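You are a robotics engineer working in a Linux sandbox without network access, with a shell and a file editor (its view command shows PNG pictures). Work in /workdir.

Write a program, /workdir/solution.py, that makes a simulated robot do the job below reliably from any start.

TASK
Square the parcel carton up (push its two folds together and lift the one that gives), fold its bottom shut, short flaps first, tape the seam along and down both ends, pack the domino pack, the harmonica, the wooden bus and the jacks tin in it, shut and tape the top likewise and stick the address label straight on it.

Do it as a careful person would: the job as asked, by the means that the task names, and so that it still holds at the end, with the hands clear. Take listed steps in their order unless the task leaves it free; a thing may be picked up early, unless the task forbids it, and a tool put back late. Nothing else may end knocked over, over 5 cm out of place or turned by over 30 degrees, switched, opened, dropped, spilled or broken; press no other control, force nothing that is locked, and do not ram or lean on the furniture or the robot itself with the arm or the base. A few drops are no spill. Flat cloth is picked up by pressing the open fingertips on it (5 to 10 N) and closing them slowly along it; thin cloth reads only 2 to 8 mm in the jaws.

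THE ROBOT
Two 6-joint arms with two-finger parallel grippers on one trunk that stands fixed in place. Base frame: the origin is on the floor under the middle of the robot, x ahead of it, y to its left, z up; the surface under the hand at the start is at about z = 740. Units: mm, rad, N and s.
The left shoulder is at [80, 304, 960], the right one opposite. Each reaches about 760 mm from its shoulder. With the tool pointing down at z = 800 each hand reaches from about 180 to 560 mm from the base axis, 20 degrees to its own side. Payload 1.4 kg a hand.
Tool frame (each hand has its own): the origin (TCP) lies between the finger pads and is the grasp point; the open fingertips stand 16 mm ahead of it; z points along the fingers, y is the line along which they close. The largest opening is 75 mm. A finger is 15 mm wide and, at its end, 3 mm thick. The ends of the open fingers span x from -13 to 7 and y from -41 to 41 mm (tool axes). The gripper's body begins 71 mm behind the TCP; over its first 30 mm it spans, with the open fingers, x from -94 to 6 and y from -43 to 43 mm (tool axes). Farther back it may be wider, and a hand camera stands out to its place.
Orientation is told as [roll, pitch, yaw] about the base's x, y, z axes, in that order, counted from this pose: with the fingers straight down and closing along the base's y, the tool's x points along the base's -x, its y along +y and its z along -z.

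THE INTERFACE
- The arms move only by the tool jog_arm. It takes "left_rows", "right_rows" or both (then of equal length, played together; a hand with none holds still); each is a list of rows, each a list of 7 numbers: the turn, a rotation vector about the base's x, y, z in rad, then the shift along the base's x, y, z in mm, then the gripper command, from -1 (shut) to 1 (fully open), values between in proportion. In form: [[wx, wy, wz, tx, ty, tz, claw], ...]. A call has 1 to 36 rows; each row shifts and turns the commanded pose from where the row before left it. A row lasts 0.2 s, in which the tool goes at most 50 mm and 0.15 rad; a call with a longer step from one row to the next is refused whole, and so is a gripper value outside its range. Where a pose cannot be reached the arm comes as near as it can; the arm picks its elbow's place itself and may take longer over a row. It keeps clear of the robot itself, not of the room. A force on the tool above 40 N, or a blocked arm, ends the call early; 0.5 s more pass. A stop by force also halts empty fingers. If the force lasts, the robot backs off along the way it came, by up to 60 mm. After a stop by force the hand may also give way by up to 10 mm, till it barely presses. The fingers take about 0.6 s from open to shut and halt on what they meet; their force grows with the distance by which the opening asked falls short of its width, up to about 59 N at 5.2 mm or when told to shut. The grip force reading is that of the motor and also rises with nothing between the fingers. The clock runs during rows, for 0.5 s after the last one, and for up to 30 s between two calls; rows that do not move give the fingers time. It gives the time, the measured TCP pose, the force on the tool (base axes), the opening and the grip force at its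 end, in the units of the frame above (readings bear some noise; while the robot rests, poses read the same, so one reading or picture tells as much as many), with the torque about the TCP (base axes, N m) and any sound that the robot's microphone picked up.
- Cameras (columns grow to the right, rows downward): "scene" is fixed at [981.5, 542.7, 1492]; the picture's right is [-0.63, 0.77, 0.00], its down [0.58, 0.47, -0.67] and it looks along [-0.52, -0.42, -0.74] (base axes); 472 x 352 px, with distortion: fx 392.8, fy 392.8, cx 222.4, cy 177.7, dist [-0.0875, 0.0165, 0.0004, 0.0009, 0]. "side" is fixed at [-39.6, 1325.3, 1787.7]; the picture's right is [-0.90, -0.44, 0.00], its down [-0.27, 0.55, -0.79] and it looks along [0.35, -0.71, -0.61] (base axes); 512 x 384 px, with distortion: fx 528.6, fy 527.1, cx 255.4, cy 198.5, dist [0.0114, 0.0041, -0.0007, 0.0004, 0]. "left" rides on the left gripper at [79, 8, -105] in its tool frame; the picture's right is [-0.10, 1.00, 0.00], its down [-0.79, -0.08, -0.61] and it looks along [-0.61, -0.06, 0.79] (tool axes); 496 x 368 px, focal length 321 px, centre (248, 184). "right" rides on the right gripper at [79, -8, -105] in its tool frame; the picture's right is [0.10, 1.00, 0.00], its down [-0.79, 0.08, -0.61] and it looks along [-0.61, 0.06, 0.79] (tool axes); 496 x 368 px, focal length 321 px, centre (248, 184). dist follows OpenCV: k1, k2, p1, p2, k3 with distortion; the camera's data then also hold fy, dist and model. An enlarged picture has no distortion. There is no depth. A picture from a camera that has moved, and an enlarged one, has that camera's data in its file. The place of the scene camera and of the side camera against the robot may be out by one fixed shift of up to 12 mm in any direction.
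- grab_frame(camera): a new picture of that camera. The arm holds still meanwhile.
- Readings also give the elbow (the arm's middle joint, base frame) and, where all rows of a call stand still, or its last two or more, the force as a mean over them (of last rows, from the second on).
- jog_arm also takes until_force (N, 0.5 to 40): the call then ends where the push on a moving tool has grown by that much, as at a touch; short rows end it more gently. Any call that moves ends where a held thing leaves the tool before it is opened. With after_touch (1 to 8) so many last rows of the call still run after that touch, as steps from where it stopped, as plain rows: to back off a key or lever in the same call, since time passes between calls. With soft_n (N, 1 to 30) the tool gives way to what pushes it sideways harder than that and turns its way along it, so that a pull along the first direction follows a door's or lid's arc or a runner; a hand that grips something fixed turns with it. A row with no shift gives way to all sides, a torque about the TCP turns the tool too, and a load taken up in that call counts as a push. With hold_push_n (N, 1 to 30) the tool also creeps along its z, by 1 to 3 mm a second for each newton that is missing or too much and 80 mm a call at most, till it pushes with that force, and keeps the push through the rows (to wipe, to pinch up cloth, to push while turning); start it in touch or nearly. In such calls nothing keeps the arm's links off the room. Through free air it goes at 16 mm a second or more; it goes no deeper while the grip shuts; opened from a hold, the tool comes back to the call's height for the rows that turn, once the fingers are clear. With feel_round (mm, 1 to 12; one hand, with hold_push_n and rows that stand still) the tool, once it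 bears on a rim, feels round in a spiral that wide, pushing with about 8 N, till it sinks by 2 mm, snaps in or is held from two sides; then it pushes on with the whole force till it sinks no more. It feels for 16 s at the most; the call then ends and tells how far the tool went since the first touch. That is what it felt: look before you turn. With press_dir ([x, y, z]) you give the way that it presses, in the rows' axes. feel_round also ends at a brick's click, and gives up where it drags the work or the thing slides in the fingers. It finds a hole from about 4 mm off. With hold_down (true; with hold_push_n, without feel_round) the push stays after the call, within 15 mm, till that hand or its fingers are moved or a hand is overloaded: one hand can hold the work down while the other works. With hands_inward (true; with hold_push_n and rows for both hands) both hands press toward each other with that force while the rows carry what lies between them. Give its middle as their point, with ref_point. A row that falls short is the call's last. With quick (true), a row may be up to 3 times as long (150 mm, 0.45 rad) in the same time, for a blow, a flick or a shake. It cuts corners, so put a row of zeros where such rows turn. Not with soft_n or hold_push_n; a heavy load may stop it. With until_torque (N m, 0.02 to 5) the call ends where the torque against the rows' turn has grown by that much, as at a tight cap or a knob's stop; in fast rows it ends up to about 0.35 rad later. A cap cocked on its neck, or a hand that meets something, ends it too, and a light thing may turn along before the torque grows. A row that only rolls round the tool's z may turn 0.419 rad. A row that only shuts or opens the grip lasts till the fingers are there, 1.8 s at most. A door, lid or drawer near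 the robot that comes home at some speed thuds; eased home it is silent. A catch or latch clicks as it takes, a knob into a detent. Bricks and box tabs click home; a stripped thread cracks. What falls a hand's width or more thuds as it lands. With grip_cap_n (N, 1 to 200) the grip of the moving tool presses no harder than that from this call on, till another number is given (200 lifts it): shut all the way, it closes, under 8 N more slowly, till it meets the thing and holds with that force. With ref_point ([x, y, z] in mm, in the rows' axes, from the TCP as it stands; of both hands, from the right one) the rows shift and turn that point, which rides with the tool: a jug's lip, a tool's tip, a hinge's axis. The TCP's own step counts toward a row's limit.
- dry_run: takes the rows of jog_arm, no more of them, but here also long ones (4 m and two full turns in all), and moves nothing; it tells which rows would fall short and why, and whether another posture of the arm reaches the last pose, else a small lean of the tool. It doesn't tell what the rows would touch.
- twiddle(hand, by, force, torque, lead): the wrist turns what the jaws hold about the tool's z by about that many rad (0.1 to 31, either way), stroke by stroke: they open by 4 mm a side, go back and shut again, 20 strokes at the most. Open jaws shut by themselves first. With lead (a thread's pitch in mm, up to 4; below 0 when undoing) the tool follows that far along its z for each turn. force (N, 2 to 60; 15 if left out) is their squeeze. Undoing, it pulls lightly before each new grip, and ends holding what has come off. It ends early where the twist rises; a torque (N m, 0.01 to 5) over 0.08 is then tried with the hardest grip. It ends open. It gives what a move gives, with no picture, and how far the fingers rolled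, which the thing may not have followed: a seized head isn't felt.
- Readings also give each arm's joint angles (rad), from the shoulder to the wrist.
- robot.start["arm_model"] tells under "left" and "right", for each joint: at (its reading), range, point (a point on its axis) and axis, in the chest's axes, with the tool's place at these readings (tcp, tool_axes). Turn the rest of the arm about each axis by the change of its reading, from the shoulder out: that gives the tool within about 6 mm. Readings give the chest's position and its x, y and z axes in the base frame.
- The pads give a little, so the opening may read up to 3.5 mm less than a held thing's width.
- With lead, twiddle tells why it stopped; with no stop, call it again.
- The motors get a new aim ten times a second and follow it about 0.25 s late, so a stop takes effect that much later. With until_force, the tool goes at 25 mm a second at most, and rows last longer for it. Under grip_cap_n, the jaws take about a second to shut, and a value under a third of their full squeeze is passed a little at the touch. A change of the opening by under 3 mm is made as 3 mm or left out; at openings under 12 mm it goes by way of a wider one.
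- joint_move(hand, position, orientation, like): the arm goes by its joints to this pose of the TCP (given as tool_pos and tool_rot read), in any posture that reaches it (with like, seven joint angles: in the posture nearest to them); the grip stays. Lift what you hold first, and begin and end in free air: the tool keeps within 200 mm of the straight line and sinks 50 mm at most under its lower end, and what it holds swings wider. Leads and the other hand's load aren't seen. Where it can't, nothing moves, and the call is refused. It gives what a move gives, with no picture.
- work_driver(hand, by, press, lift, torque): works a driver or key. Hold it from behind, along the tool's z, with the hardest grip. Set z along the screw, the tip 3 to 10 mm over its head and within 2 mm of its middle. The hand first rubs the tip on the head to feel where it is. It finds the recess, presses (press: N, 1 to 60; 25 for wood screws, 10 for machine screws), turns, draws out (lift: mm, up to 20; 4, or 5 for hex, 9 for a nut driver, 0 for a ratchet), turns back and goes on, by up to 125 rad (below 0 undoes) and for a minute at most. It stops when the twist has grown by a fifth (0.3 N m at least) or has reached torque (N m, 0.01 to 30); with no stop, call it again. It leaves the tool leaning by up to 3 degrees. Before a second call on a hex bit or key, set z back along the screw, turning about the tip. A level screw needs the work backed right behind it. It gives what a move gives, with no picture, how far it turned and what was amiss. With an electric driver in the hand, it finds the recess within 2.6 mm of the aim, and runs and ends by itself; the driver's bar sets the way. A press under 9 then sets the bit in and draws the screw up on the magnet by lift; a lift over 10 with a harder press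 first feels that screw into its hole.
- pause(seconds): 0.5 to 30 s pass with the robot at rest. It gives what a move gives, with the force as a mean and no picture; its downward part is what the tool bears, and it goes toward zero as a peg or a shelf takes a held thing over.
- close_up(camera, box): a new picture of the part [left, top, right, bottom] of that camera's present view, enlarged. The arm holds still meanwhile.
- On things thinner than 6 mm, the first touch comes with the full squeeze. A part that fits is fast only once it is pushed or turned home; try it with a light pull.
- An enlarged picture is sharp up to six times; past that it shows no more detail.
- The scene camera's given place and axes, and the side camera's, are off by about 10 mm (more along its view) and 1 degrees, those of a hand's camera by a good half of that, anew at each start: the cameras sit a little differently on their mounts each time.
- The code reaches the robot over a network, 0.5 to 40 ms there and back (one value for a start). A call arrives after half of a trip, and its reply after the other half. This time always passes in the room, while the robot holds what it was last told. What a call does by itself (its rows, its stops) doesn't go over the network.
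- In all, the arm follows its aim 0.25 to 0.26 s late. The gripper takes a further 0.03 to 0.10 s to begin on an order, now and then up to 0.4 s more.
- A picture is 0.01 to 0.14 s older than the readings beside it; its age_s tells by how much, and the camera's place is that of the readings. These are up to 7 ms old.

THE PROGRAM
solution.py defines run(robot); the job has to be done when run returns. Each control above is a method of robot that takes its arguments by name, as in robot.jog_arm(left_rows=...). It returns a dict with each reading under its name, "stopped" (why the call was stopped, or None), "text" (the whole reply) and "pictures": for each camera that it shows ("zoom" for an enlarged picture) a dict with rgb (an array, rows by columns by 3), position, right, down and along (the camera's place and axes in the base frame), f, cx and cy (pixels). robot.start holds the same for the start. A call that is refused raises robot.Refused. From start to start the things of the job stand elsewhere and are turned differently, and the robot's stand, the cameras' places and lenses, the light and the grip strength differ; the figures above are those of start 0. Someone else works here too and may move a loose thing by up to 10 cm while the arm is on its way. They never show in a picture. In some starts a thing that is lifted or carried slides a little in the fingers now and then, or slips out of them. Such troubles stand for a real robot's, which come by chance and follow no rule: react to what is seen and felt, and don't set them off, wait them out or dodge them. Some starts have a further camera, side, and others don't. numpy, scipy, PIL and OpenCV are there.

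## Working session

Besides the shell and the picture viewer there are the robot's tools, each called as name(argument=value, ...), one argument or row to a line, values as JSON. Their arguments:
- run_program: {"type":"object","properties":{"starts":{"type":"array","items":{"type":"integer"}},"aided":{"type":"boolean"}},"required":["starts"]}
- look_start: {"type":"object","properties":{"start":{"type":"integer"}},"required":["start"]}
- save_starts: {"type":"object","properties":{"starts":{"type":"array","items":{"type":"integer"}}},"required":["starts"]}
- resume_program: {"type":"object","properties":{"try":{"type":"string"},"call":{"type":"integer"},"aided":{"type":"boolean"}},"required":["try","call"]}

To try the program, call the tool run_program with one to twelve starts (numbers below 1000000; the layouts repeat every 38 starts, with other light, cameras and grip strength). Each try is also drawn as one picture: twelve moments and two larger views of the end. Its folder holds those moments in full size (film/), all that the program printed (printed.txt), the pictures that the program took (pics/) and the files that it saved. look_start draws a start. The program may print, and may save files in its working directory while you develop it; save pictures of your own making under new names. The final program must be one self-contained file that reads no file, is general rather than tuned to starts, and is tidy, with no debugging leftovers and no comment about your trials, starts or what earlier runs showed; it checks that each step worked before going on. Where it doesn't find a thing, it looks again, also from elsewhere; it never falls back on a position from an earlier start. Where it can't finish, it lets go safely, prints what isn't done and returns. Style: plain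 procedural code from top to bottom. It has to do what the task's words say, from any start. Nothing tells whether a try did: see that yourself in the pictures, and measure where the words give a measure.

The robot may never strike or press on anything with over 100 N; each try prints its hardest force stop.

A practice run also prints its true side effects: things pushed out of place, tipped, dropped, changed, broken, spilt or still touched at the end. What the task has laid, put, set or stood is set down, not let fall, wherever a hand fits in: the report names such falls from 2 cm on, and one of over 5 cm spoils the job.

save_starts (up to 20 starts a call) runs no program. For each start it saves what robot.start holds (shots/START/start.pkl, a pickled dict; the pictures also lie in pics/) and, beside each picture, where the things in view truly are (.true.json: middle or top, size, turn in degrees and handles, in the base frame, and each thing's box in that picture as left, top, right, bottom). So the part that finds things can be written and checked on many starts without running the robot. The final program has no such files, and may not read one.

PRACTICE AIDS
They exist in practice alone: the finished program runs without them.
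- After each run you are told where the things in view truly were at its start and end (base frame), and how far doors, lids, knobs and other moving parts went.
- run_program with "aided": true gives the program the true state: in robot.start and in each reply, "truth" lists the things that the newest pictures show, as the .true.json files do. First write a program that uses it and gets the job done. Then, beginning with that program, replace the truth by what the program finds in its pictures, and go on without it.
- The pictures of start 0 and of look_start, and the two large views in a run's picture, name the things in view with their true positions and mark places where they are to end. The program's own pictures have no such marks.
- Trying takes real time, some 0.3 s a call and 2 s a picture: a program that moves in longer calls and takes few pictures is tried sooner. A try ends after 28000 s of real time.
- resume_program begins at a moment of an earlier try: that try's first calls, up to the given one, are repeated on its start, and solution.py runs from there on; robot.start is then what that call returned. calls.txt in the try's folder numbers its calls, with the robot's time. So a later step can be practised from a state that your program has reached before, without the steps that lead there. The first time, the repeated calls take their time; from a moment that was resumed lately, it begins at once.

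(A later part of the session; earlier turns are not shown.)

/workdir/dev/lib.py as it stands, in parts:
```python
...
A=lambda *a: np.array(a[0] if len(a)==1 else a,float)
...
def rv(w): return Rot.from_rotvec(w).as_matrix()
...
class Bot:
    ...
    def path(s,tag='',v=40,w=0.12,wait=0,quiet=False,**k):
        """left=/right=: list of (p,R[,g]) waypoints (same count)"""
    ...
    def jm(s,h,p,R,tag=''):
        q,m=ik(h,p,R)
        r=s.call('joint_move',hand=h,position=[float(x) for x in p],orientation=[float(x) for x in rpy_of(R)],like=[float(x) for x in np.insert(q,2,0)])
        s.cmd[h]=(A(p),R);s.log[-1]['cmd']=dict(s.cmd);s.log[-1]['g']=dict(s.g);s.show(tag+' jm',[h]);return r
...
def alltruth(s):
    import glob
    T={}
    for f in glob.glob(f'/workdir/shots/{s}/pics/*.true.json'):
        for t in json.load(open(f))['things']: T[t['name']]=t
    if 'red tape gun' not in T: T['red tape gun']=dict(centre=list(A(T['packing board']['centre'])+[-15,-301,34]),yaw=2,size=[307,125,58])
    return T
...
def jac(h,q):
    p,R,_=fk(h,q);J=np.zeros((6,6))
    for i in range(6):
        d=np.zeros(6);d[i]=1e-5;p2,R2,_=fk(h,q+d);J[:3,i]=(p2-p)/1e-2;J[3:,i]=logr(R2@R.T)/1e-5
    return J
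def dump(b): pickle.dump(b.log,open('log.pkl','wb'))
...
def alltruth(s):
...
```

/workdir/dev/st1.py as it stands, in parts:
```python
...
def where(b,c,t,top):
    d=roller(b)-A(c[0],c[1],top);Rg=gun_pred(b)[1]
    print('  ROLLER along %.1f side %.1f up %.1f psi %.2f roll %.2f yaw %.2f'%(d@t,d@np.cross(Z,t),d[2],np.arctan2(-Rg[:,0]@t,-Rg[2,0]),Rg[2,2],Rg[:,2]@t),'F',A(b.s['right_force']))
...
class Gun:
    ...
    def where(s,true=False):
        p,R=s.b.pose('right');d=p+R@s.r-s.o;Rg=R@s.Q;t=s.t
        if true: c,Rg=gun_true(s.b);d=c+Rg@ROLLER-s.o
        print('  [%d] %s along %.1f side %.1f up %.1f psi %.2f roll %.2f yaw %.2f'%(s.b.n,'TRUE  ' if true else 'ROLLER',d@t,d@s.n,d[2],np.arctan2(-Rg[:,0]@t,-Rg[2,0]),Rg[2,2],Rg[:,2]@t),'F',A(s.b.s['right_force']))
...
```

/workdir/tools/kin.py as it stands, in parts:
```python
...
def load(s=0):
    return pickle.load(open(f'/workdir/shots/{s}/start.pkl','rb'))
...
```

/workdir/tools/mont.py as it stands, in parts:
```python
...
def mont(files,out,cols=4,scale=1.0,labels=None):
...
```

View /workdir/v/a.png

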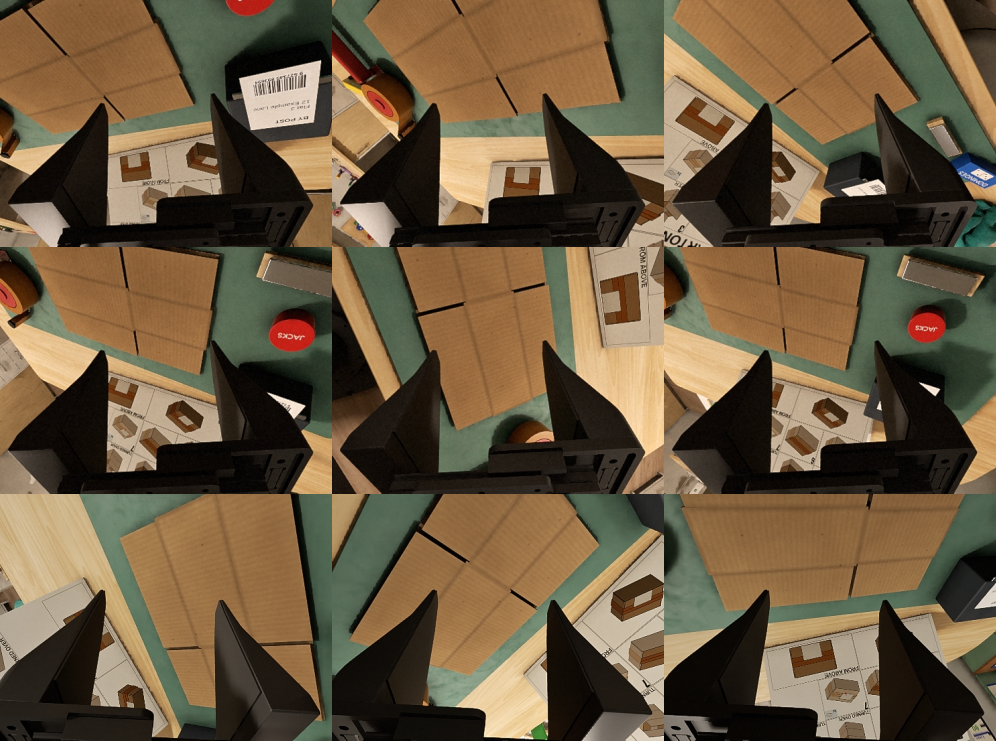

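```bash
cd /workdir; cat > dev/vis.py <<'E'
from lib import *
from scipy.optimize import least_squares
SG=A([[i,j,k] for i in(-1,1) for j in(-1,1) for k in(-1,1)])
def cam_of(k): return dict(p=A(k['position']),C=np.c_[k['right'],k['down'],k['along']],f=k['f'],c=A(k['cx'],k['cy']))
def moved(cam,x): return dict(cam,p=cam['p']+x[:3],C=rv(x[3:6])@cam['C'])
def proj(cam,P):
    d=(A(P)-cam['p'])@cam['C'];z=np.maximum(d[...,2:],1);return cam['c']-.5+cam['f']*d[...,:2]/z,d[...,2]
def rays(cam,uv): 
    uv=A(uv);return np.concatenate([(uv-cam['c']+.5)/cam['f'],np.ones(uv.shape[:-1]+(1,))],-1)@cam['C'].T
def hits(p,D,boxes):
    """distance (in lengths of D) to each box along the rays, inf for a miss"""
    c,R,h=(A([b[i] for b in boxes]) for i in range(3))
    o=np.einsum('bi,bij->bj',p-c,R);d=np.einsum('ni,bij->nbj',D,R);d=np.where(np.abs(d)<1e-9,1e-9,d)
    t1,t2=(-h-o)/d,(h-o)/d;a,b=np.minimum(t1,t2).max(2),np.maximum(t1,t2).min(2)
    return np.where((a<b)&(a>0),a,np.inf)
def edge_points(boxes,step):
    I,L,T=[],[],[]
    for i,(c,R,h) in enumerate(boxes):
        for k in range(3):
            n=int(2*h[k]/step)
            if n<1: continue
            for s in((1,1),(1,-1),(-1,1),(-1,-1)):
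                l=np.zeros((n,3));l[:,k]=((np.arange(n)+.5)/n*2-1)*h[k];l[:,(k+1)%3]=s[0]*h[(k+1)%3];l[:,(k+2)%3]=s[1]*h[(k+2)%3]
                I+=[i]*n;L.append(l);T+=[k]*n
    return np.array(I),np.vstack(L),np.array(T)
def world(boxes,I,L):
    c,R=A([b[0] for b in boxes]),A([b[1] for b in boxes]);return c[I]+np.einsum('nij,nj->ni',R[I],L)
def outline(cam,boxes,kinds,shape,step=8):
    """visible border points between boxes of different kinds: box index, local place, outward normal, kind behind"""
    I,L,T=edge_points(boxes,step);P=world(boxes,I,L);uv,z=proj(cam,P)
    ok=(z>30)&(uv>4).all(1)&(uv<A(shape[1],shape[0])-5).all(1);I,L,T,P,uv,z=(a[ok] for a in(I,L,T,P,uv,z))
    t=proj(cam,P+A([b[1] for b in boxes])[I,:,T])[0]-uv;n=np.c_[t[:,1],-t[:,0]]/np.linalg.norm(t,axis=1)[:,None]
    K=np.array(list(kinds)+['']);see=[]
    for s in(-1,1):
        H=hits(cam['p'],rays(cam,uv+s*.3*n),boxes);j=np.where(np.isinf(H.min(1)),-1,H.argmin(1));see.append(j)
    a=(see[0]==I)&(K[see[1]]!=K[I]);b=(see[1]==I)&(K[see[0]]!=K[I]);ok=a|b
    return I[ok],L[ok],np.where(a[:,None],n,-n)[ok],K[np.where(a,see[1],see[0])][ok]
def sample(im,uv): return cv2.remap(im,uv[...,0].astype('f4'),uv[...,1].astype('f4'),cv2.INTER_LINEAR,borderMode=cv2.BORDER_REPLICATE)
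def find_steps(sig,uv,n,reach,ok=None):
    """offset along n of the best drop from positive to negative signal"""
    s=np.arange(-reach-4,reach+4.1,.5);t=np.c_[-n[:,1],n[:,0]]
    G=uv[:,None]+s[None,:,None]*n[:,None]
    prof=sum(sample(sig,G+k*t[:,None]) for k in(-1.5,0,1.5))/3
    cs=np.cumsum(prof,1);m=np.arange(8,len(s)-8)
    ins=(cs[:,m-1]-cs[:,m-7])/6;out=(cs[:,m+6]-cs[:,m])/6
    sc=np.minimum(ins,-out);near=prof[:,m-2]-prof[:,m+2]
    good=sc>0
    if ok is not None: good&=sample(ok,G[:,m])>.5
    w=np.where(good,near*(1-.3*np.abs(s[m])/reach),0);j=w.argmax(1);r=np.arange(len(j));jj=np.clip(j,1,len(m)-2)
    a,b,c=near[r,jj-1],near[r,jj],near[r,jj+1];den=a-2*b+c
    return s[m][j]+np.clip(np.where(den<0,.25*(a-c)/np.minimum(den,-1e-9),0),-.5,.5),w[r,j],sc[r,j]
def flat_boxes(c,yaw):
    Q=rv(Z*yaw);B=[]
    for y,z,tilt,L,d in((75,751,0,220,45.5),(-110,753.3,-2,150,41),(-75,760,2*.9,220,45.5),(110,757.3,-2,150,41)):
        R=Q@rv(X*np.radians(tilt if L==150 else 0));p=A(c[0],c[1],0)+Q@A(0,y,z)
        B.append((p,R,A(d,L/2,1.75)))
        for s in(-1,1): B.append((p+Q@X*s*(d+38),R,A(38,L/2-3,1.75)))
    return B
def draw(rgb,pts,sc=2):
    im=cv2.resize(rgb[:,:,::-1],None,fx=sc,fy=sc,interpolation=cv2.INTER_CUBIC)
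    for uv,col in pts:
        for u in uv: cv2.circle(im,tuple(int(round(v)) for v in(u+.5)*sc-.5),1,col,-1)
    return im
E
cat > dev/study_pose.py <<'E'
from vis import *
import sys
def true_pose(k,boxes,kinds,dbg=None):
    rgb=k['rgb'].astype('f4');sig=(rgb[...,0]-rgb[...,1])/(rgb[...,0]+rgb[...,1]+20)
    ok=(cv2.erode(cv2.blur(rgb.max(2),(3,3)),np.ones((3,3)))>35).astype('f4');ok[300:]=0
    cam0=cam_of(k);x=np.zeros(6)
    for reach in(40,25,12,6,3,3):
        cam=moved(cam0,x);I,L,n,beh=outline(cam,boxes,kinds,rgb.shape)
        K=np.array(kinds)[I];u=((K=='carton')&(beh=='board'))|((K=='board')&(beh==''))
        I,L,n,K=I[u],L[u],n[u],K[u];n=np.where((K=='board')[:,None],-n,n)
        P=world(boxes,I,L);uv=proj(cam,P)[0];d,w,sc=find_steps(sig,uv,n,reach,ok);g=(w>.04)&(sc>.02)
        tgt=(uv+d[:,None]*n)[g];Pg=P[g];ng=n[g]
        f=lambda x:np.r_[((proj(moved(cam0,x),Pg)[0]-tgt)*ng).sum(1),x[:3]/15,x[3:]/.07]
        s=least_squares(f,x,x_scale=[1,1,1,.003,.003,.003],loss='cauchy',f_scale=max(reach/8,.5));x=s.x
    r=f(x)[:-6];cov=np.linalg.inv(s.jac.T@s.jac)
    if dbg is not None: dbg.append(draw(k['rgb'],[(proj(moved(cam0,x),P)[0],(255,0,255)),(tgt,(0,255,255))],1))
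    return x,cov,len(r),np.median(np.abs(r))
if __name__=='__main__':
    sys.path.insert(0,'/workdir/tools');from mont import mont
    for s in(30,4):
        V=pickle.load(open(f'/workdir/runs/081_start{s}/views.pkl','rb'));T=alltruth(s);B=T['packing board']['centre']
        boxes=flat_boxes(B,0)+[(A(B[0],B[1],744.5),np.eye(3),A(180,460,4.5))];kinds=['carton']*12+['board'];D=[];out=[]
        for h,k,q,pose,cmd,_ in V:
            x,cov,n,e=true_pose(k,boxes,kinds,D);out.append((h,q,pose,cmd,cam_of(k),x,cov,n,e))
            tipe=x[:3]+(rv(x[3:])-np.eye(3))@(pose[0]-k['position'])
            if len(out)%3==0: print(s,h[0],'tcp',tipe,'rot(tool)',np.degrees(pose[1].T@x[3:]),n,'e%.2f'%e,'sd',np.sqrt(np.diag(cov))[:3].max().round(1))
        pickle.dump(out,open(f'/workdir/dev/poses{s}.pkl','wb'))
    mont(D[0:52:9],'/workdir/v/a.png',3,.67)
E
cd dev; time python study_pose.py
```

```text
30 l tcp [ 7.   1.3 14.1] rot(tool) [-0.8  0.6  3.7] 128 e0.20 sd 3.6
30 l tcp [-5.4  3.8  5.2] rot(tool) [-2.6 -0.9  3.7] 106 e0.21 sd 4.0
30 l tcp [-19.8   1.    5.2] rot(tool) [-2.  -2.8  3.1] 120 e0.08 sd 5.0
30 l tcp [-18.3   6.8   0.2] rot(tool) [ 1.9 -1.4  5.1] 118 e0.16 sd 2.5
30 l tcp [-7.5  9.1  2.6] rot(tool) [-1.8 -1.6  4. ] 128 e0.25 sd 3.5
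30 l tcp [ -2.4 -15.2  11.1] rot(tool) [-0.   2.6  3.7] 134 e0.40 sd 3.3
30 l tcp [-3.8 -5.1  5.6] rot(tool) [-2.8  0.7  3.1] 112 e0.20 sd 3.3
30 l tcp [-15.9  -3.4   0. ] rot(tool) [ 0.9 -1.8  3.9] 161 e0.31 sd 3.6
30 r tcp [-18.7  26.   -3.5] rot(tool) [3.2 0.2 3.1] 114 e0.23 sd 9.0
30 r tcp [-12.4   4.8 -10.9] rot(tool) [ 2.5 -2.9  3.4] 115 e0.11 sd 5.8
30 r tcp [-14.    8.2   3.1] rot(tool) [3.3 0.1 2.5] 106 e0.13 sd 2.3
30 r tcp [-8.8  9.  -1.4] rot(tool) [-4.1 -0.6  1. ] 141 e0.11 sd 2.9
30 r tcp [-12.    5.7  -0.3] rot(tool) [ 3.4 -1.4  2.4] 187 e0.35 sd 2.0
30 r tcp [-8.7  3.2  4.2] rot(tool) [3.  0.6 2. ] 107 e0.29 sd 2.3
30 r tcp [-7.6 -0.1  5.3] rot(tool) [-4.4  0.9 -0.5] 109 e0.06 sd 2.5
30 r tcp [-9.4  7.5 -2.1] rot(tool) [ 3.2 -2.9  1.9] 215 e0.13 sd 1.8
30 r tcp [-7.2  2.7 -0.1] rot(tool) [-3.7 -1.9 -0.6] 113 e0.10 sd 3.0
4 l tcp [ 3.2 76.1  3.9] rot(tool) [ 1.9 -2.2 -5.6] 83 e0.29 sd 4.7
4 l tcp [-7.1  1.6  5.4] rot(tool) [-2.1  2.7 -5.3] 88 e0.25 sd 3.5
4 l tcp [ -4.   12.2 -17.5] rot(tool) [-1.5  0.3 -2.6] 79 e0.14 sd 4.6
4 l tcp [-0.6  3.1 -4.1] rot(tool) [-4.2 -0.7 -3.1] 89 e0.25 sd 1.7
4 l tcp [-2.   3.3 -3.2] rot(tool) [-0.5  3.5 -4.4] 173 e0.33 sd 2.5
4 l tcp [14.5 10.1 -5.3] rot(tool) [ 5.  -1.1 -1.3] 101 e0.26 sd 4.8
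4 l tcp [ 8.  49.2  6.2] rot(tool) [ 0.6 -0.2 -3.6] 122 e0.37 sd 4.0
4 l tcp [ 3.6  9.2 -8.4] rot(tool) [-2.9 -3.2 -1.6] 132 e0.44 sd 2.2
4 r tcp [-2.3  8.  -6. ] rot(tool) [ 1.3  2.1 -2.4] 124 e0.32 sd 4.6
4 r tcp [ 12.2  -0.8 -32.1] rot(tool) [ 4.2  0.3 -1.3] 100 e0.08 sd 4.1
4 r tcp [-9.1  6.8 -8.4] rot(tool) [ 1.9  2.4 -1.9] 86 e0.12 sd 2.2
4 r tcp [ -2.4 -13.   -8.6] rot(tool) [-1.  -0.4 -3.2] 138 e0.11 sd 3.5
4 r tcp [ -5.2   6.1 -10.4] rot(tool) [ 1.7  1.7 -2.2] 204 e0.31 sd 1.8
4 r tcp [-6.9  3.4 -9.3] rot(tool) [ 1.   2.3 -2.3] 98 e0.14 sd 2.1
4 r tcp [ -3.1  -9.7 -11.1] rot(tool) [-1.1  0.2 -3.1] 114 e0.09 sd 2.7
4 r tcp [-4.   7.9 -8. ] rot(tool) [ 2.2  1.  -2. ] 181 e0.15 sd 1.7
4 r tcp [  1.1  -9.8 -12. ] rot(tool) [-0.4 -0.7 -3. ] 119 e0.19 sd 3.4
real	0m10.098s
user	0m9.726s
sys	0m0.287s
```

View /workdir/v/a.png

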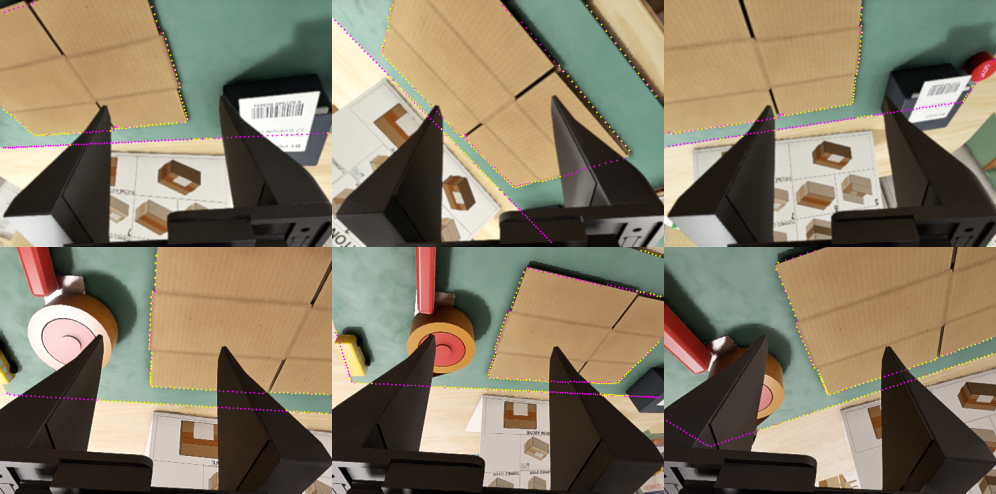

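```bash
cd /workdir/dev; cat > study_joint.py <<'E'
from vis import *
import matplotlib;matplotlib.use('Agg');import matplotlib.pyplot as plt
def grav(h,q):
    def U(q):
        p,R,(sh,el,wr,w5)=fk(h,q)
        return 9.81e-3*(.7*(p+R@A(-40,0,-95))[2]+.4*w5[2]+.4*wr[2]+.6*(el+wr)[2]/2+.6*el[2]+.6*(sh+el)[2]/2)
    return A([-(U(q+1e-4*e)-U(q))/1e-4 for e in np.eye(6)])
if __name__=='__main__':
  fig,ax=plt.subplots(4,6,figsize=(13,7.5))
  for si,s in enumerate((30,4)):
    D=pickle.load(open(f'poses{s}.pkl','rb'))
    for hi,H in enumerate(('left','right')):
        prev=None
        for h,q,pose,cmd,cam,x,cov,n,e in D:
            if h!=H: continue
            J=jac(h,q);J[:3]*=1000;r=cam['p']-pose[0]
            J[:3]+=np.cross(J[3:].T,r).T
            W=np.linalg.inv(cov+np.diag([4,4,4,1e-4,1e-4,1e-4]));P=np.diag(1/A(.015,.015,.015,.08,.08,.08)**2)
            dq=np.linalg.solve(J.T@W@J+P,J.T@W@x);t=grav(h,q);mv=np.sign(q-prev) if prev is not None else q*0;prev=q
            if np.abs(x[:3]).max()>40: continue
            for j in range(6): ax[2*si+hi,j].plot(t[j] if j else q[0],np.degrees(dq[j]),'r^' if mv[j]>0 else 'bv',ms=4)
  for a in ax.flat: a.grid();a.tick_params(labelsize=7)
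  plt.tight_layout();plt.savefig('/workdir/v/a.png',dpi=76)
E
python study_joint.py
```

```text
Traceback (most recent call last):
  File "/workdir/dev/study_joint.py", line 2, in <module>
    import matplotlib;matplotlib.use('Agg');import matplotlib.pyplot as plt
    ^^^^^^^^^^^^^^^^^
ModuleNotFoundError: No module named 'matplotlib'
```

View /workdir/v/a.png

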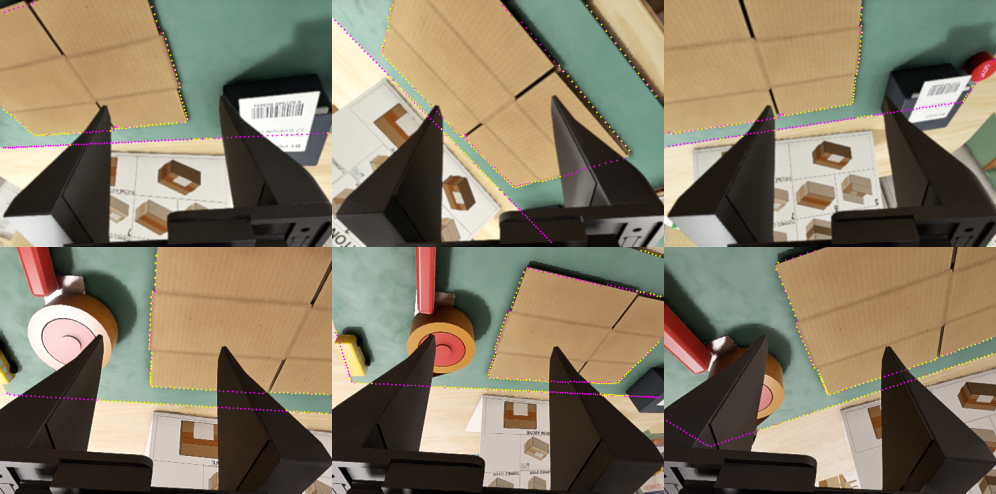

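```bash
cd /workdir/dev; cat > ../tools/plot.py <<'E'
import numpy as np,cv2
def grid(P,cols,out='/workdir/v/a.png',w=165,h=130):
    """P: list of (title,x,y[,colour index])"""
    rows=(len(P)+cols-1)//cols;M=np.full((rows*h,cols*w,3),255,'u1');C=[(200,0,0),(0,0,220),(0,140,0),(0,0,0)]
    for i,p in enumerate(P):
        x,y=np.array(p[1],float),np.array(p[2],float);c=p[3] if len(p)>3 else [0]*len(x);ox,oy=i%cols*w,i//cols*h
        cv2.rectangle(M,(ox,oy),(ox+w,oy+h),(150,)*3)
        if not len(x): continue
        x0,x1,y0,y1=x.min(),x.max()+1e-9,y.min(),y.max()+1e-9
        fx=lambda v:int(ox+6+(v-x0)/(x1-x0)*(w-12));fy=lambda v:int(oy+h-14-(v-y0)/(y1-y0)*(h-30))
        if x0<0<x1: cv2.line(M,(fx(0),oy),(fx(0),oy+h),(210,)*3)
        if y0<0<y1: cv2.line(M,(ox,fy(0)),(ox+w,fy(0)),(210,)*3)
        for a,b,k in zip(x,y,c): cv2.circle(M,(fx(a),fy(b)),2,C[int(k)%4],-1)
        cv2.putText(M,f'{p[0]} y {y0:.1f}..{y1:.1f}',(ox+2,oy+10),0,.35,(0,0,0));cv2.putText(M,f'x {x0:.2f}..{x1:.2f}',(ox+2,oy+h-3),0,.35,(0,0,0))
    cv2.imwrite(out,M)
E
python - <<'E'
s=open('study_joint.py').read()
s=s.replace("import matplotlib;matplotlib.use('Agg');import matplotlib.pyplot as plt","import sys;sys.path.insert(0,'/workdir/tools');from plot import grid")
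s=s.replace("  fig,ax=plt.subplots(4,6,figsize=(13,7.5))","  PL=[[f'J{i%6+1}',[],[],[]] for i in range(24)]")
s=s.replace("for j in range(6): ax[2*si+hi,j].plot(t[j] if j else q[0],np.degrees(dq[j]),'r^' if mv[j]>0 else 'bv',ms=4)","for j in range(6): a=PL[(2*si+hi)*6+j];a[1].append(t[j] if j else q[0]);a[2].append(np.degrees(dq[j]));a[3].append(mv[j]>0)")
s=s[:s.index("  for a in ax.flat")]+"  grid(PL,6)\n"
open('study_joint.py','w').write(s)
E
python study_joint.py
```

```text
(no output)
```

View /workdir/v/a.png

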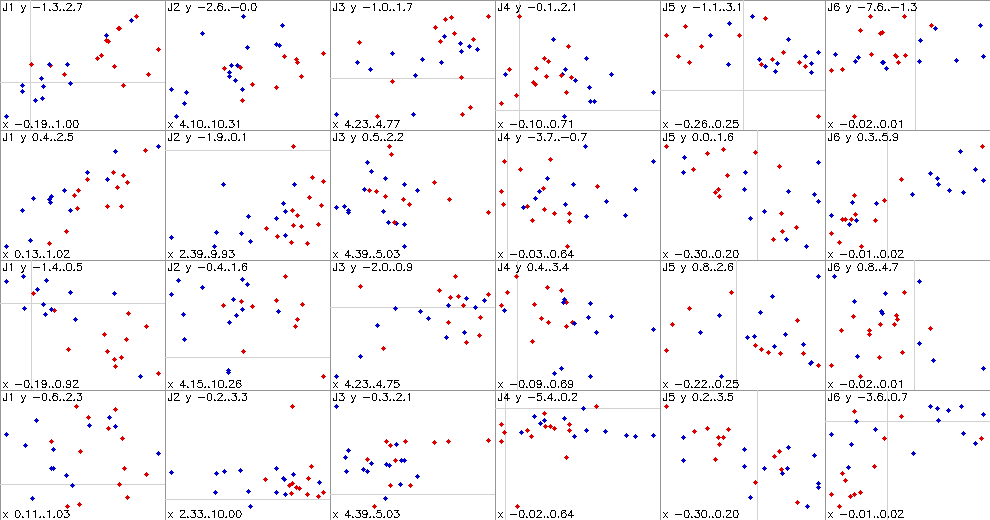

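```bash
cd /workdir/dev; cat > study_glob.py <<'E'
from vis import *
from study_joint import grav
import sys
def prep(k):
    rgb=k['rgb'].astype('f4');sig=(rgb[...,0]-rgb[...,1])/(rgb[...,0]+rgb[...,1]+20)
    ok=(cv2.erode(cv2.blur(rgb.max(2),(3,3)),np.ones((3,3)))>35).astype('f4');ok[300:]=0
    return sig,ok
TERMS=dict(off=[.05]*6,mount=[5]*3+[.01]*3,grav=[.002,.002,.002,.03,.03,.3],gain=[.02]*6,base=[5]*3+[.01]*3,sign=[.005]*6,move=[.005]*6)
def model(h,v,x):
    q=v['q']+x.get('off',0)+x.get('grav',0)*v['t']+x.get('gain',0)*(v['q']-A(.4,.5,1.4,1,1.57,0))+x.get('sign',0)*np.tanh(v['t']/.02)+x.get('move',0)*v['mv']
    p0,R0_,_=fk(h,v['q']);p,R,_=fk(h,q)
    if 'base' in x: Q=rv(x['base'][3:]);p=BASE[h]+Q@(p-BASE[h])+x['base'][:3];R=Q@R
    m=x.get('mount',np.zeros(6));t=R0_.T@(v['cam']['p']-p0);C=R0_.T@v['cam']['C']
    return dict(v['cam'],p=p+R@(t+m[:3]),C=R@rv(m[3:])@C),p,R
def assoc(v,cam,reach,boxes,kinds):
    I,L,n,beh=outline(cam,boxes,kinds,(368,496));K=np.array(kinds)[I];u=((K=='carton')&(beh=='board'))|((K=='board')&(beh==''))
    I,L,n,K=I[u],L[u],n[u],K[u];n=np.where((K=='board')[:,None],-n,n)
    P=world(boxes,I,L);uv=proj(cam,P)[0];d,w,sc=find_steps(v['sig'],uv,n,reach,v['ok']);g=(w>.04)&(sc>.02)
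    v['obs']=(P[g],(uv+d[:,None]*n)[g],n[g])
def solve(h,V,terms,x,fs):
    sd=np.concatenate([TERMS[t] for t in terms]);un=lambda y:{t:(y*sd)[6*i:6*i+6] for i,t in enumerate(terms)}
    def f(y):
        xx=un(y);return np.concatenate([((proj(model(h,v,xx)[0],v['obs'][0])[0]-v['obs'][1])*v['obs'][2]).sum(1)*.3 for v in V]+[y*.3])
    y0=np.concatenate([x.get(t,np.zeros(6)) for t in terms])/sd
    s=least_squares(f,y0,loss='cauchy',f_scale=fs*.3,max_nfev=12);r=s.fun[:-len(sd)]/.3
    return un(s.x),np.median(np.abs(r)),np.percentile(np.abs(r),80)
for s in(30,4):
    W=pickle.load(open(f'/workdir/runs/081_start{s}/views.pkl','rb'));T=alltruth(s);B=T['packing board']['centre']
    boxes=flat_boxes(B,0)+[(A(B[0],B[1],744.5),np.eye(3),A(180,460,4.5))];kinds=['carton']*12+['board']
    for H in('left','right'):
        V=[];prev=None
        for h,k,q,pose,cmd,_ in W:
            if h!=H: continue
            q=ik(h,*pose)[0];sig,ok=prep(k);V.append(dict(q=q,cam=cam_of(k),sig=sig,ok=ok,t=grav(h,q),mv=np.sign(q-prev) if prev is not None else 0*q));prev=q
        x={}
        for reach in(40,20,10):
            for v in V: assoc(v,model(H,v,x)[0],reach,boxes,kinds)
            x,e,e8=solve(H,V,['off','mount'],x,reach/6)
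        for v in V: assoc(v,model(H,v,x)[0],8,boxes,kinds)
        for extra in([],['grav'],['gain'],['base'],['sign'],['move'],['grav','gain','base','sign','move']):
            y,e,e8=solve(H,V,['off','mount']+extra,x,1)
            te=A([model(H,v,y)[1]-fk(H,v['q'])[0] for v in V])
            print(s,H[0],extra,'e %.2f %.2f'%(e,e8),'tcp',te.mean(0),te.std(0),*[(t,np.round(np.r_[y[t][:3],np.degrees(y[t][3:])] if t in('mount','base') else np.degrees(y[t]),2).tolist()) for t in(y if len(extra)!=1 else extra)])
E
time python study_glob.py
```

```text
30 l [] e 0.78 1.55 tcp [ 0.6  1.4 -2.3] [1.8 1.5 1.3] ('off', [0.17, 0.05, 0.33, -0.65, 0.62, -3.43]) ('mount', [8.73, 3.95, -8.6, -0.6, -0.78, 0.35])
30 l ['grav'] e 0.75 1.36 tcp [-0.4  2.2 -1.8] [2.1 1.4 1.4] ('grav', [0.0, 0.03, 0.19, 0.42, -0.3, 4.15])
30 l ['gain'] e 0.76 1.32 tcp [ 2.2  0.8 -5.7] [2.3 1.3 1.2] ('gain', [-0.7, -0.91, -0.72, -0.52, 0.19, 0.02])
30 l ['base'] e 0.55 1.10 tcp [-1.3 -3.3 -6.6] [1.8 1.6 1.8] ('base', [-2.19, -7.12, -8.11, 0.31, -1.51, 0.01])
30 l ['sign'] e 0.74 1.45 tcp [ 0.3  2.  -2.5] [2.1 1.5 1.4] ('sign', [0.0, -0.0, 0.0, 0.09, -0.06, 0.13])
30 l ['move'] e 0.72 1.50 tcp [ 1.3  0.4 -1.9] [1.7 1.5 1.1] ('move', [-0.14, -0.07, -0.01, -0.0, -0.09, -0.1])
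30 l ['grav', 'gain', 'base', 'sign', 'move'] e 0.44 0.94 tcp [-1.7 -3.4 -9.2] [2.2 1.7 2. ] ('off', [0.05, -1.41, 0.58, 0.3, 0.66, -3.56]) ('mount', [5.34, 6.05, -15.29, -0.17, -0.32, 0.02]) ('grav', [0.0, 0.04, 0.13, -0.46, -1.23, 8.08]) ('gain', [0.25, 0.54, -0.06, -0.42, -0.22, -0.08]) ('base', [2.98, -8.29, -15.49, 0.45, -1.17, -0.0]) ('sign', [-0.0, -0.01, 0.01, 0.03, 0.06, -0.0]) ('move', [-0.1, -0.04, 0.0, 0.03, -0.05, -0.05])
30 r [] e 1.01 1.88 tcp [11.7 26.6 -5.2] [25.2 11.8 10.9] ('off', [0.37, 1.0, -0.27, -2.47, 0.04, 47.35]) ('mount', [-34.64, -87.47, -8.97, -0.01, -0.72, -45.4])
30 r ['grav'] e 0.77 1.50 tcp [10.3 27.  -2.3] [30.9 15.8 13.4] ('grav', [0.0, 0.14, 0.44, -0.26, 0.79, -11.85])
30 r ['gain'] e 0.74 1.34 tcp [ 9.5 26.  -5.3] [29.8 15.2 13.1] ('gain', [0.18, -0.19, -0.88, -0.21, 0.23, 0.14])
30 r ['base'] e 0.44 0.94 tcp [-4.6 17.7 -3.5] [14.8  7.   7.6] ('base', [-16.66, 1.6, -13.3, -0.01, -1.68, -0.01])
30 r ['sign'] e 0.98 1.81 tcp [10.8 26.  -4.8] [24.4 11.4 10.6] ('sign', [-0.0, 0.01, -0.0, -0.11, 0.04, 0.3])
30 r ['move'] e 0.83 1.65 tcp [ 7.6 20.8 -5.9] [17.8  8.4  8.1] ('move', [-0.13, -0.3, -0.36, -0.05, -0.07, 0.07])
30 r ['grav', 'gain', 'base', 'sign', 'move'] e 0.30 0.69 tcp [-5.4 18.  -2. ] [15.7  7.7  8.2] ('off', [-0.29, 0.86, 0.8, -2.46, -0.2, 29.25]) ('mount', [-15.98, -55.52, -1.57, 0.02, -0.02, -28.0]) ('grav', [-0.0, -0.11, -0.16, 0.4, 0.55, 3.35]) ('gain', [0.15, 0.77, -0.49, -0.38, 0.14, -0.21]) ('base', [-15.02, 2.25, -12.9, -0.12, -1.81, -0.01]) ('sign', [-0.0, 0.01, 0.01, 0.03, 0.06, -0.2]) ('move', [-0.15, -0.02, 0.01, 0.01, -0.09, 0.03])
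4 l [] e 1.49 3.82 tcp [29.8  0.3  4.8] [38.  34.4 17.7] ('off', [-0.96, -0.65, 0.14, 2.88, 1.03, 99.24]) ('mount', [-145.17, 111.57, 11.49, -0.49, -0.38, 96.74])
4 l ['grav'] e 0.97 2.65 tcp [24.9 -6.9  1.1] [31.8 23.6 13.6] ('grav', [-0.0, -0.16, -0.16, 1.19, -1.16, 17.83])
4 l ['gain'] e 0.91 1.86 tcp [31.7 -8.5 -4.2] [34.  26.4 15.2] ('gain', [-1.84, -3.09, -1.76, -2.0, 0.13, 0.11])
4 l ['base'] e 0.65 1.36 tcp [ 23.9 -10.   -6.9] [28.4 21.7 12.1] ('base', [16.01, -2.56, -7.86, 0.47, -0.77, -0.0])
4 l ['sign'] e 1.31 3.08 tcp [24.9 -2.9  0.1] [33.9 27.8 15.6] ('sign', [-0.0, 0.0, 0.0, 0.14, -0.47, 0.1])
4 l ['move'] e 1.07 2.76 tcp [30.  -5.5  5.7] [36.6 30.7 16.8] ('move', [-0.39, -0.16, 0.02, -0.15, -0.09, -0.27])
4 l ['grav', 'gain', 'base', 'sign', 'move'] e 0.47 1.07 tcp [25.  -9.6 -3.5] [29.8 23.4 12.8] ('off', [-0.05, 0.21, 0.05, 3.68, 1.02, 67.39]) ('mount', [-79.96, 110.18, -2.28, 0.16, 0.01, 64.36]) ('grav', [-0.0, -0.07, 0.11, 0.07, 1.31, 2.84]) ('gain', [0.0, 0.46, -0.46, -0.47, 0.52, 0.03]) ('base', [15.55, -3.18, -4.22, 0.55, -0.16, -0.0]) ('sign', [0.0, 0.0, 0.0, 0.11, 0.01, -0.16]) ('move', [-0.13, -0.03, 0.04, 0.02, -0.07, -0.12])
4 r [] e 0.80 1.70 tcp [-0.4 -1.9 -1.7] [1.1 0.6 1.2] ('off', [0.15, -0.01, 0.4, -0.18, 0.66, -1.85]) ('mount', [-5.7, 6.54, 2.68, 0.71, 0.34, -0.01])
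4 r ['grav'] e 0.73 1.51 tcp [ 0.8 -1.2 -0.9] [0.8 0.7 1.2] ('grav', [0.0, -0.01, 0.11, 0.49, 0.11, 0.26])
4 r ['gain'] e 0.77 1.51 tcp [ 2.3  2.5 -7.2] [3.  2.2 0.7] ('gain', [-0.53, -1.14, -0.63, -0.29, 0.49, 0.05])
4 r ['base'] e 0.47 1.11 tcp [-2.9  1.  -7.3] [1.  0.4 1.6] ('base', [-2.21, 3.87, -11.22, -0.26, -1.87, -0.0])
4 r ['sign'] e 0.75 1.60 tcp [-0.2 -2.1 -1.4] [1.1 0.5 1.1] ('sign', [-0.0, -0.0, 0.0, 0.17, -0.04, -0.13])
4 r ['move'] e 0.70 1.42 tcp [ 1.1 -1.3 -3.4] [1.  1.  1.5] ('move', [-0.16, -0.09, -0.05, -0.1, -0.03, 0.04])
4 r ['grav', 'gain', 'base', 'sign', 'move'] e 0.37 0.78 tcp [-3.   0.2 -7.5] [1.3 1.  1.6] ('off', [0.06, 0.35, 1.48, 0.06, 0.33, -1.58]) ('mount', [-6.74, 3.34, -1.2, 0.32, 0.67, -0.13]) ('grav', [-0.0, -0.01, -0.17, 0.39, 3.32, 116.04]) ('gain', [-0.08, -0.11, -0.41, -0.24, 1.65, -0.14]) ('base', [-1.17, 3.49, -12.75, -0.27, -2.0, -0.0]) ('sign', [0.0, 0.0, 0.01, 0.06, 0.1, -2.75]) ('move', [-0.12, 0.01, 0.03, 0.01, -0.08, -0.01])
real	0m31.453s
user	0m53.617s
sys	0m0.202s
```

```bash
cd /workdir/dev; cat >> vis.py <<'E'
def solve(f,x,sd,scale,iters=4,x0=None):
    """robust Gauss-Newton with a Gaussian prior round x0"""
    x=A(x);sd=A(sd);x0=np.zeros(len(x)) if x0 is None else x0
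    for _ in range(iters):
        r=f(x);J=np.stack([(f(x+e*1e-3*sd)-r)*1e3 for e in np.eye(len(x))],1)
        y=np.zeros(len(x))
        for _ in range(6):
            w=1/(1+((r+J@y)/scale)**2)/9;H=J.T@(J*w[:,None])+np.eye(len(x))
            y=-np.linalg.solve(H,J.T@(w*r)+(x-x0)/sd)
        x=x+y*sd
        if np.abs(y).max()<.02: break
    return x,f(x),np.linalg.inv(H)*np.outer(sd,sd)
E
python - <<'E'
s=open('study_glob.py').read()
s=s[:s.index('def solve(')]
open('study_lib.py','w').write(s)
E
cat > study_glob.py <<'E'
from study_lib import *
sys.path.insert(0,'/workdir/tools');from plot import grid
def fit(h,V,terms,x,fs):
    sd=np.concatenate([TERMS[t] for t in terms]);un=lambda y:{t:y[6*i:6*i+6] for i,t in enumerate(terms)}
    def f(y):
        xx=un(y);R=[]
        for v in V:
            P=v['obs'][0].copy();r=0
            if 'scene' in xx:
                s=xx['scene'];d=P-v['B'];cart=np.abs(d[:,0])<140;cart&=np.abs(d[:,1])<300
                P[:,0]+=np.where(cart,s[0]*(d[:,0]>115)+s[1]*(d[:,0]<-115),s[2]*(d[:,0]>175)+s[3]*(d[:,0]<-175));P[:,2]+=cart*s[4];P[:,1]+=cart*s[5]*np.sign(d[:,1])
            R.append(((proj(model(h,v,xx)[0],P)[0]-v['obs'][1])*v['obs'][2]).sum(1))
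        return np.concatenate(R)
    y,r,cov=solve(f,np.concatenate([x.get(t,np.zeros(6)) for t in terms]),sd,fs)
    return un(y),r
TERMS['scene']=[5]*6;TERMS['off']=[.01,.01,.01,.04,.04,.05];TERMS['mount']=[4]*3+[.007]*3
PL=[]
for s in(30,4):
    W=pickle.load(open(f'/workdir/runs/081_start{s}/views.pkl','rb'));T=alltruth(s);B=T['packing board']['centre']
    boxes=flat_boxes(B,0)+[(A(B[0],B[1],744.5),np.eye(3),A(180,460,4.5))];kinds=['carton']*12+['board']
    for H in('left','right'):
        V=[];prev=None
        for h,k,q,pose,cmd,_ in W:
            if h!=H: continue
            q=ik(h,*pose)[0];sig,ok=prep(k);V.append(dict(B=A(B),q=q,cam=cam_of(k),sig=sig,ok=ok,t=grav(h,q),mv=np.sign(q-prev) if prev is not None else 0*q));prev=q
        x={}
        for reach in(40,20,10):
            for v in V: assoc(v,model(H,v,x)[0],reach,boxes,kinds)
            x,r=fit(H,V,['off','mount'],x,reach/6)
        for v in V: assoc(v,model(H,v,x)[0],8,boxes,kinds)
        for extra in([],['base'],['scene'],['scene','base'],['scene','move'],['scene','base','grav','move']):
            y,r=fit(H,V,['off','mount']+extra,x,1)
            te=A([model(H,v,y)[1]-fk(H,v['q'])[0] for v in V])
            print(s,H[0],'e %.2f %.2f'%(np.median(np.abs(r)),np.percentile(np.abs(r),80)),'tcp',te.mean(0),te.std(0),*[t+str(np.round(np.r_[y[t][:3],np.degrees(y[t][3:])] if t in('mount','base') else y[t] if t=='scene' else np.degrees(y[t]),1 if t in('mount','scene','off','base') else 2).tolist()).replace(', ',' ') for t in(y if len(extra) in(0,4) else extra)])
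E
time python study_glob.py
```

```text
30 l e 0.82 1.52 tcp [ 0.6  1.9 -1.8] [2.  1.6 1.3] off[0.1 0.0 0.2 -0.5 0.6 -3.8] mount[7.5 3.7 -8.4 -0.5 -0.6 0.0]
30 l e 0.61 1.10 tcp [-1.1 -2.9 -5. ] [1.9 1.6 1.7] base[-1.5 -6.5 -5.8 0.4 -1.2 0.0]
30 l e 0.39 0.83 tcp [-0.5  0.8 -2.2] [1.9 1.6 1.4] scene[-2.1 -3.9 -4.2 -3.9 1.0 2.3]
30 l e 0.35 0.70 tcp [ 1.4 -1.9 -3. ] [1.9 1.6 1.4] scene[1.0 -0.7 -0.7 -0.3 1.4 1.0] base[0.8 -4.7 -1.0 0.2 -0.6 -0.0]
30 l e 0.36 0.79 tcp [-0.   0.5 -1.8] [1.9 1.5 1.2] scene[-1.8 -3.3 -4.2 -3.1 0.9 1.9] move[-0.09 -0.06 -0.03 -0.02 -0.05 -0.04]
30 l e 0.28 0.57 tcp [ 0.7 -1.6 -0.8] [2.  1.5 1.3] off[-0.0 -0.2 -0.1 -0.1 0.6 -3.8] mount[4.3 5.4 -10.8 -0.3 -0.1 -0.0] scene[0.5 -0.6 -0.7 -0.1 1.9 0.6] base[0.9 -5.1 -0.6 0.1 -0.6 0.0] grav[0.0 0.07 0.05 0.54 0.51 -0.29] move[-0.1 -0.06 -0.0 0.02 -0.06 -0.04]
30 r e 1.03 1.95 tcp [ 6.4  8.3 -3.8] [2.2 1.5 1.9] off[0.4 0.7 0.0 -2.6 -0.0 2.0] mount[5.7 3.9 -8.0 0.3 -0.6 -0.1]
30 r e 0.50 1.00 tcp [-5.   7.1 -1.5] [2.  2.1 2.1] base[-15.9 2.2 -9.0 -0.2 -1.2 -0.2]
30 r e 0.37 0.83 tcp [10.3  6.1  1.4] [2.  2.1 2.1] scene[9.9 8.9 8.3 9.6 1.6 1.2]
30 r e 0.36 0.77 tcp [1.6 5.9 1.5] [2.  2.1 2.1] scene[3.1 1.7 2.2 2.3 1.7 1.3] base[-9.1 0.0 -0.5 0.0 -0.4 -0.1]
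30 r e 0.30 0.62 tcp [10.8  6.4  0.9] [2.  1.9 2.1] scene[9.8 9.5 8.5 10.0 1.8 0.5] move[-0.12 -0.06 -0.05 -0.03 -0.04 0.02]
30 r e 0.24 0.47 tcp [1.3 6.  2.6] [1.9 1.9 2. ] off[-0.1 0.1 -0.3 -2.3 -0.2 1.2] mount[1.8 2.7 -2.1 0.1 -0.1 -0.0] scene[2.5 2.1 1.9 2.5 2.1 0.5] base[-8.9 0.8 -0.9 -0.0 -0.4 -0.1] grav[0.0 0.05 -0.06 0.42 0.46 0.72] move[-0.13 -0.06 -0.04 -0.02 -0.06 -0.01]
4 l e 1.60 4.01 tcp [-4.2 11.1  0.7] [3.7 3.  2. ] off[-1.0 -0.3 0.0 2.6 1.1 2.4] mount[-1.7 -0.3 10.2 -0.5 0.1 -0.0]
4 l e 0.64 1.30 tcp [ 4.3  4.3 -8.8] [3.  4.6 3.4] base[15.7 -3.1 -5.8 0.5 -0.7 0.0]
4 l e 0.58 1.25 tcp [-10.4   7.7  -6. ] [3.1 4.3 2.6] scene[-14.7 -17.2 -17.5 -17.5 1.3 2.0]
4 l e 0.48 1.06 tcp [ 1.4  6.1 -8. ] [3.  4.6 3.2] scene[-1.4 -4.4 -3.1 -4.2 1.2 1.6] base[13.0 -0.9 -5.9 0.3 -0.6 0.0]
4 l e 0.52 1.10 tcp [-9.7  7.4 -4.9] [3.2 4.5 2.6] scene[-13.9 -16.0 -16.3 -16.3 1.4 1.7] move[-0.12 -0.06 -0.0 -0.0 -0.05 -0.09]
4 l e 0.40 0.79 tcp [-0.1  7.4 -2.6] [3.  4.8 2.8] off[-0.1 -0.2 -0.2 3.5 1.0 2.9] mount[1.8 2.3 -2.9 -0.1 0.1 -0.1] scene[-1.8 -4.1 -1.8 -4.0 2.6 1.5] base[10.5 -0.4 -2.3 0.1 -0.4 0.1] grav[0.0 0.05 0.04 1.09 0.49 0.84] move[-0.13 -0.05 0.01 0.06 -0.06 -0.14]
4 r e 0.81 1.71 tcp [-0.1 -1.6 -1.9] [1.  0.6 1.2] off[0.2 0.1 0.3 -0.2 0.7 -1.7] mount[-5.3 5.8 2.4 0.6 0.3 -0.1]
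4 r e 0.50 1.10 tcp [-2.1  1.1 -6.1] [1.1 0.5 1.6] base[-1.3 4.4 -8.2 -0.4 -1.4 -0.0]
4 r e 0.47 0.95 tcp [-1.6 -1.8 -2.6] [1.1 0.6 1.3] scene[-4.6 -5.5 -5.6 -4.7 2.2 1.8]
4 r e 0.40 0.84 tcp [ 0.7 -0.8 -3.2] [1.  0.5 1.3] scene[0.3 -1.5 -0.2 -0.7 1.8 1.6] base[2.1 1.5 -1.8 -0.2 -0.7 0.1]
4 r e 0.40 0.77 tcp [-0.4 -1.4 -3.3] [1.  0.8 1.5] scene[-3.4 -4.3 -4.9 -3.8 1.6 1.4] move[-0.11 -0.02 -0.01 -0.06 -0.03 -0.02]
4 r e 0.28 0.58 tcp [ 0.8 -0.3 -2.9] [1.2 0.9 1.5] off[0.0 0.0 0.1 0.3 0.5 -1.7] mount[-6.3 3.3 -0.9 0.3 0.6 -0.1] scene[-0.1 -0.8 -1.1 -0.2 1.7 0.7] base[2.2 2.8 -1.7 -0.2 -0.6 0.0] grav[-0.0 0.05 0.04 0.28 0.38 1.54] move[-0.12 -0.03 -0.0 -0.03 -0.05 -0.03]
real	0m14.054s
user	0m18.484s
sys	0m0.158s
```

```bash
cd /workdir
ls runs/079_start30/pics | head -40 | tr '\n' ' '; python - <<'E'
import glob,cv2,sys
sys.path.insert(0,'/workdir/tools');from mont import mont
f=sorted(glob.glob('/workdir/runs/079_start30/pics/*right.png'))
z=sorted(glob.glob('/workdir/runs/079_start30/z?.png'))
mont([f[1],f[-1],z[1],z[7]],'/workdir/v/a.png',2,1)
E
```

```text
452_right.json 452_right.png 454_right.json 454_right.png 456_right.json 456_right.png 457_zoom.json 457_zoom.png 459_right.json 459_right.png 460_zoom.json 460_zoom.png 462_right.json 462_right.png 463_zoom.json 463_zoom.png 465_right.json 465_right.png 466_zoom.json 466_zoom.png 468_right.json 468_right.png 469_zoom.json 469_zoom.png 471_right.json 471_right.png 472_zoom.json 472_zoom.png 474_right.json 474_right.png 475_zoom.json 475_zoom.png 477_right.json 477_right.png 478_zoom.json 478_zoom.png 
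```

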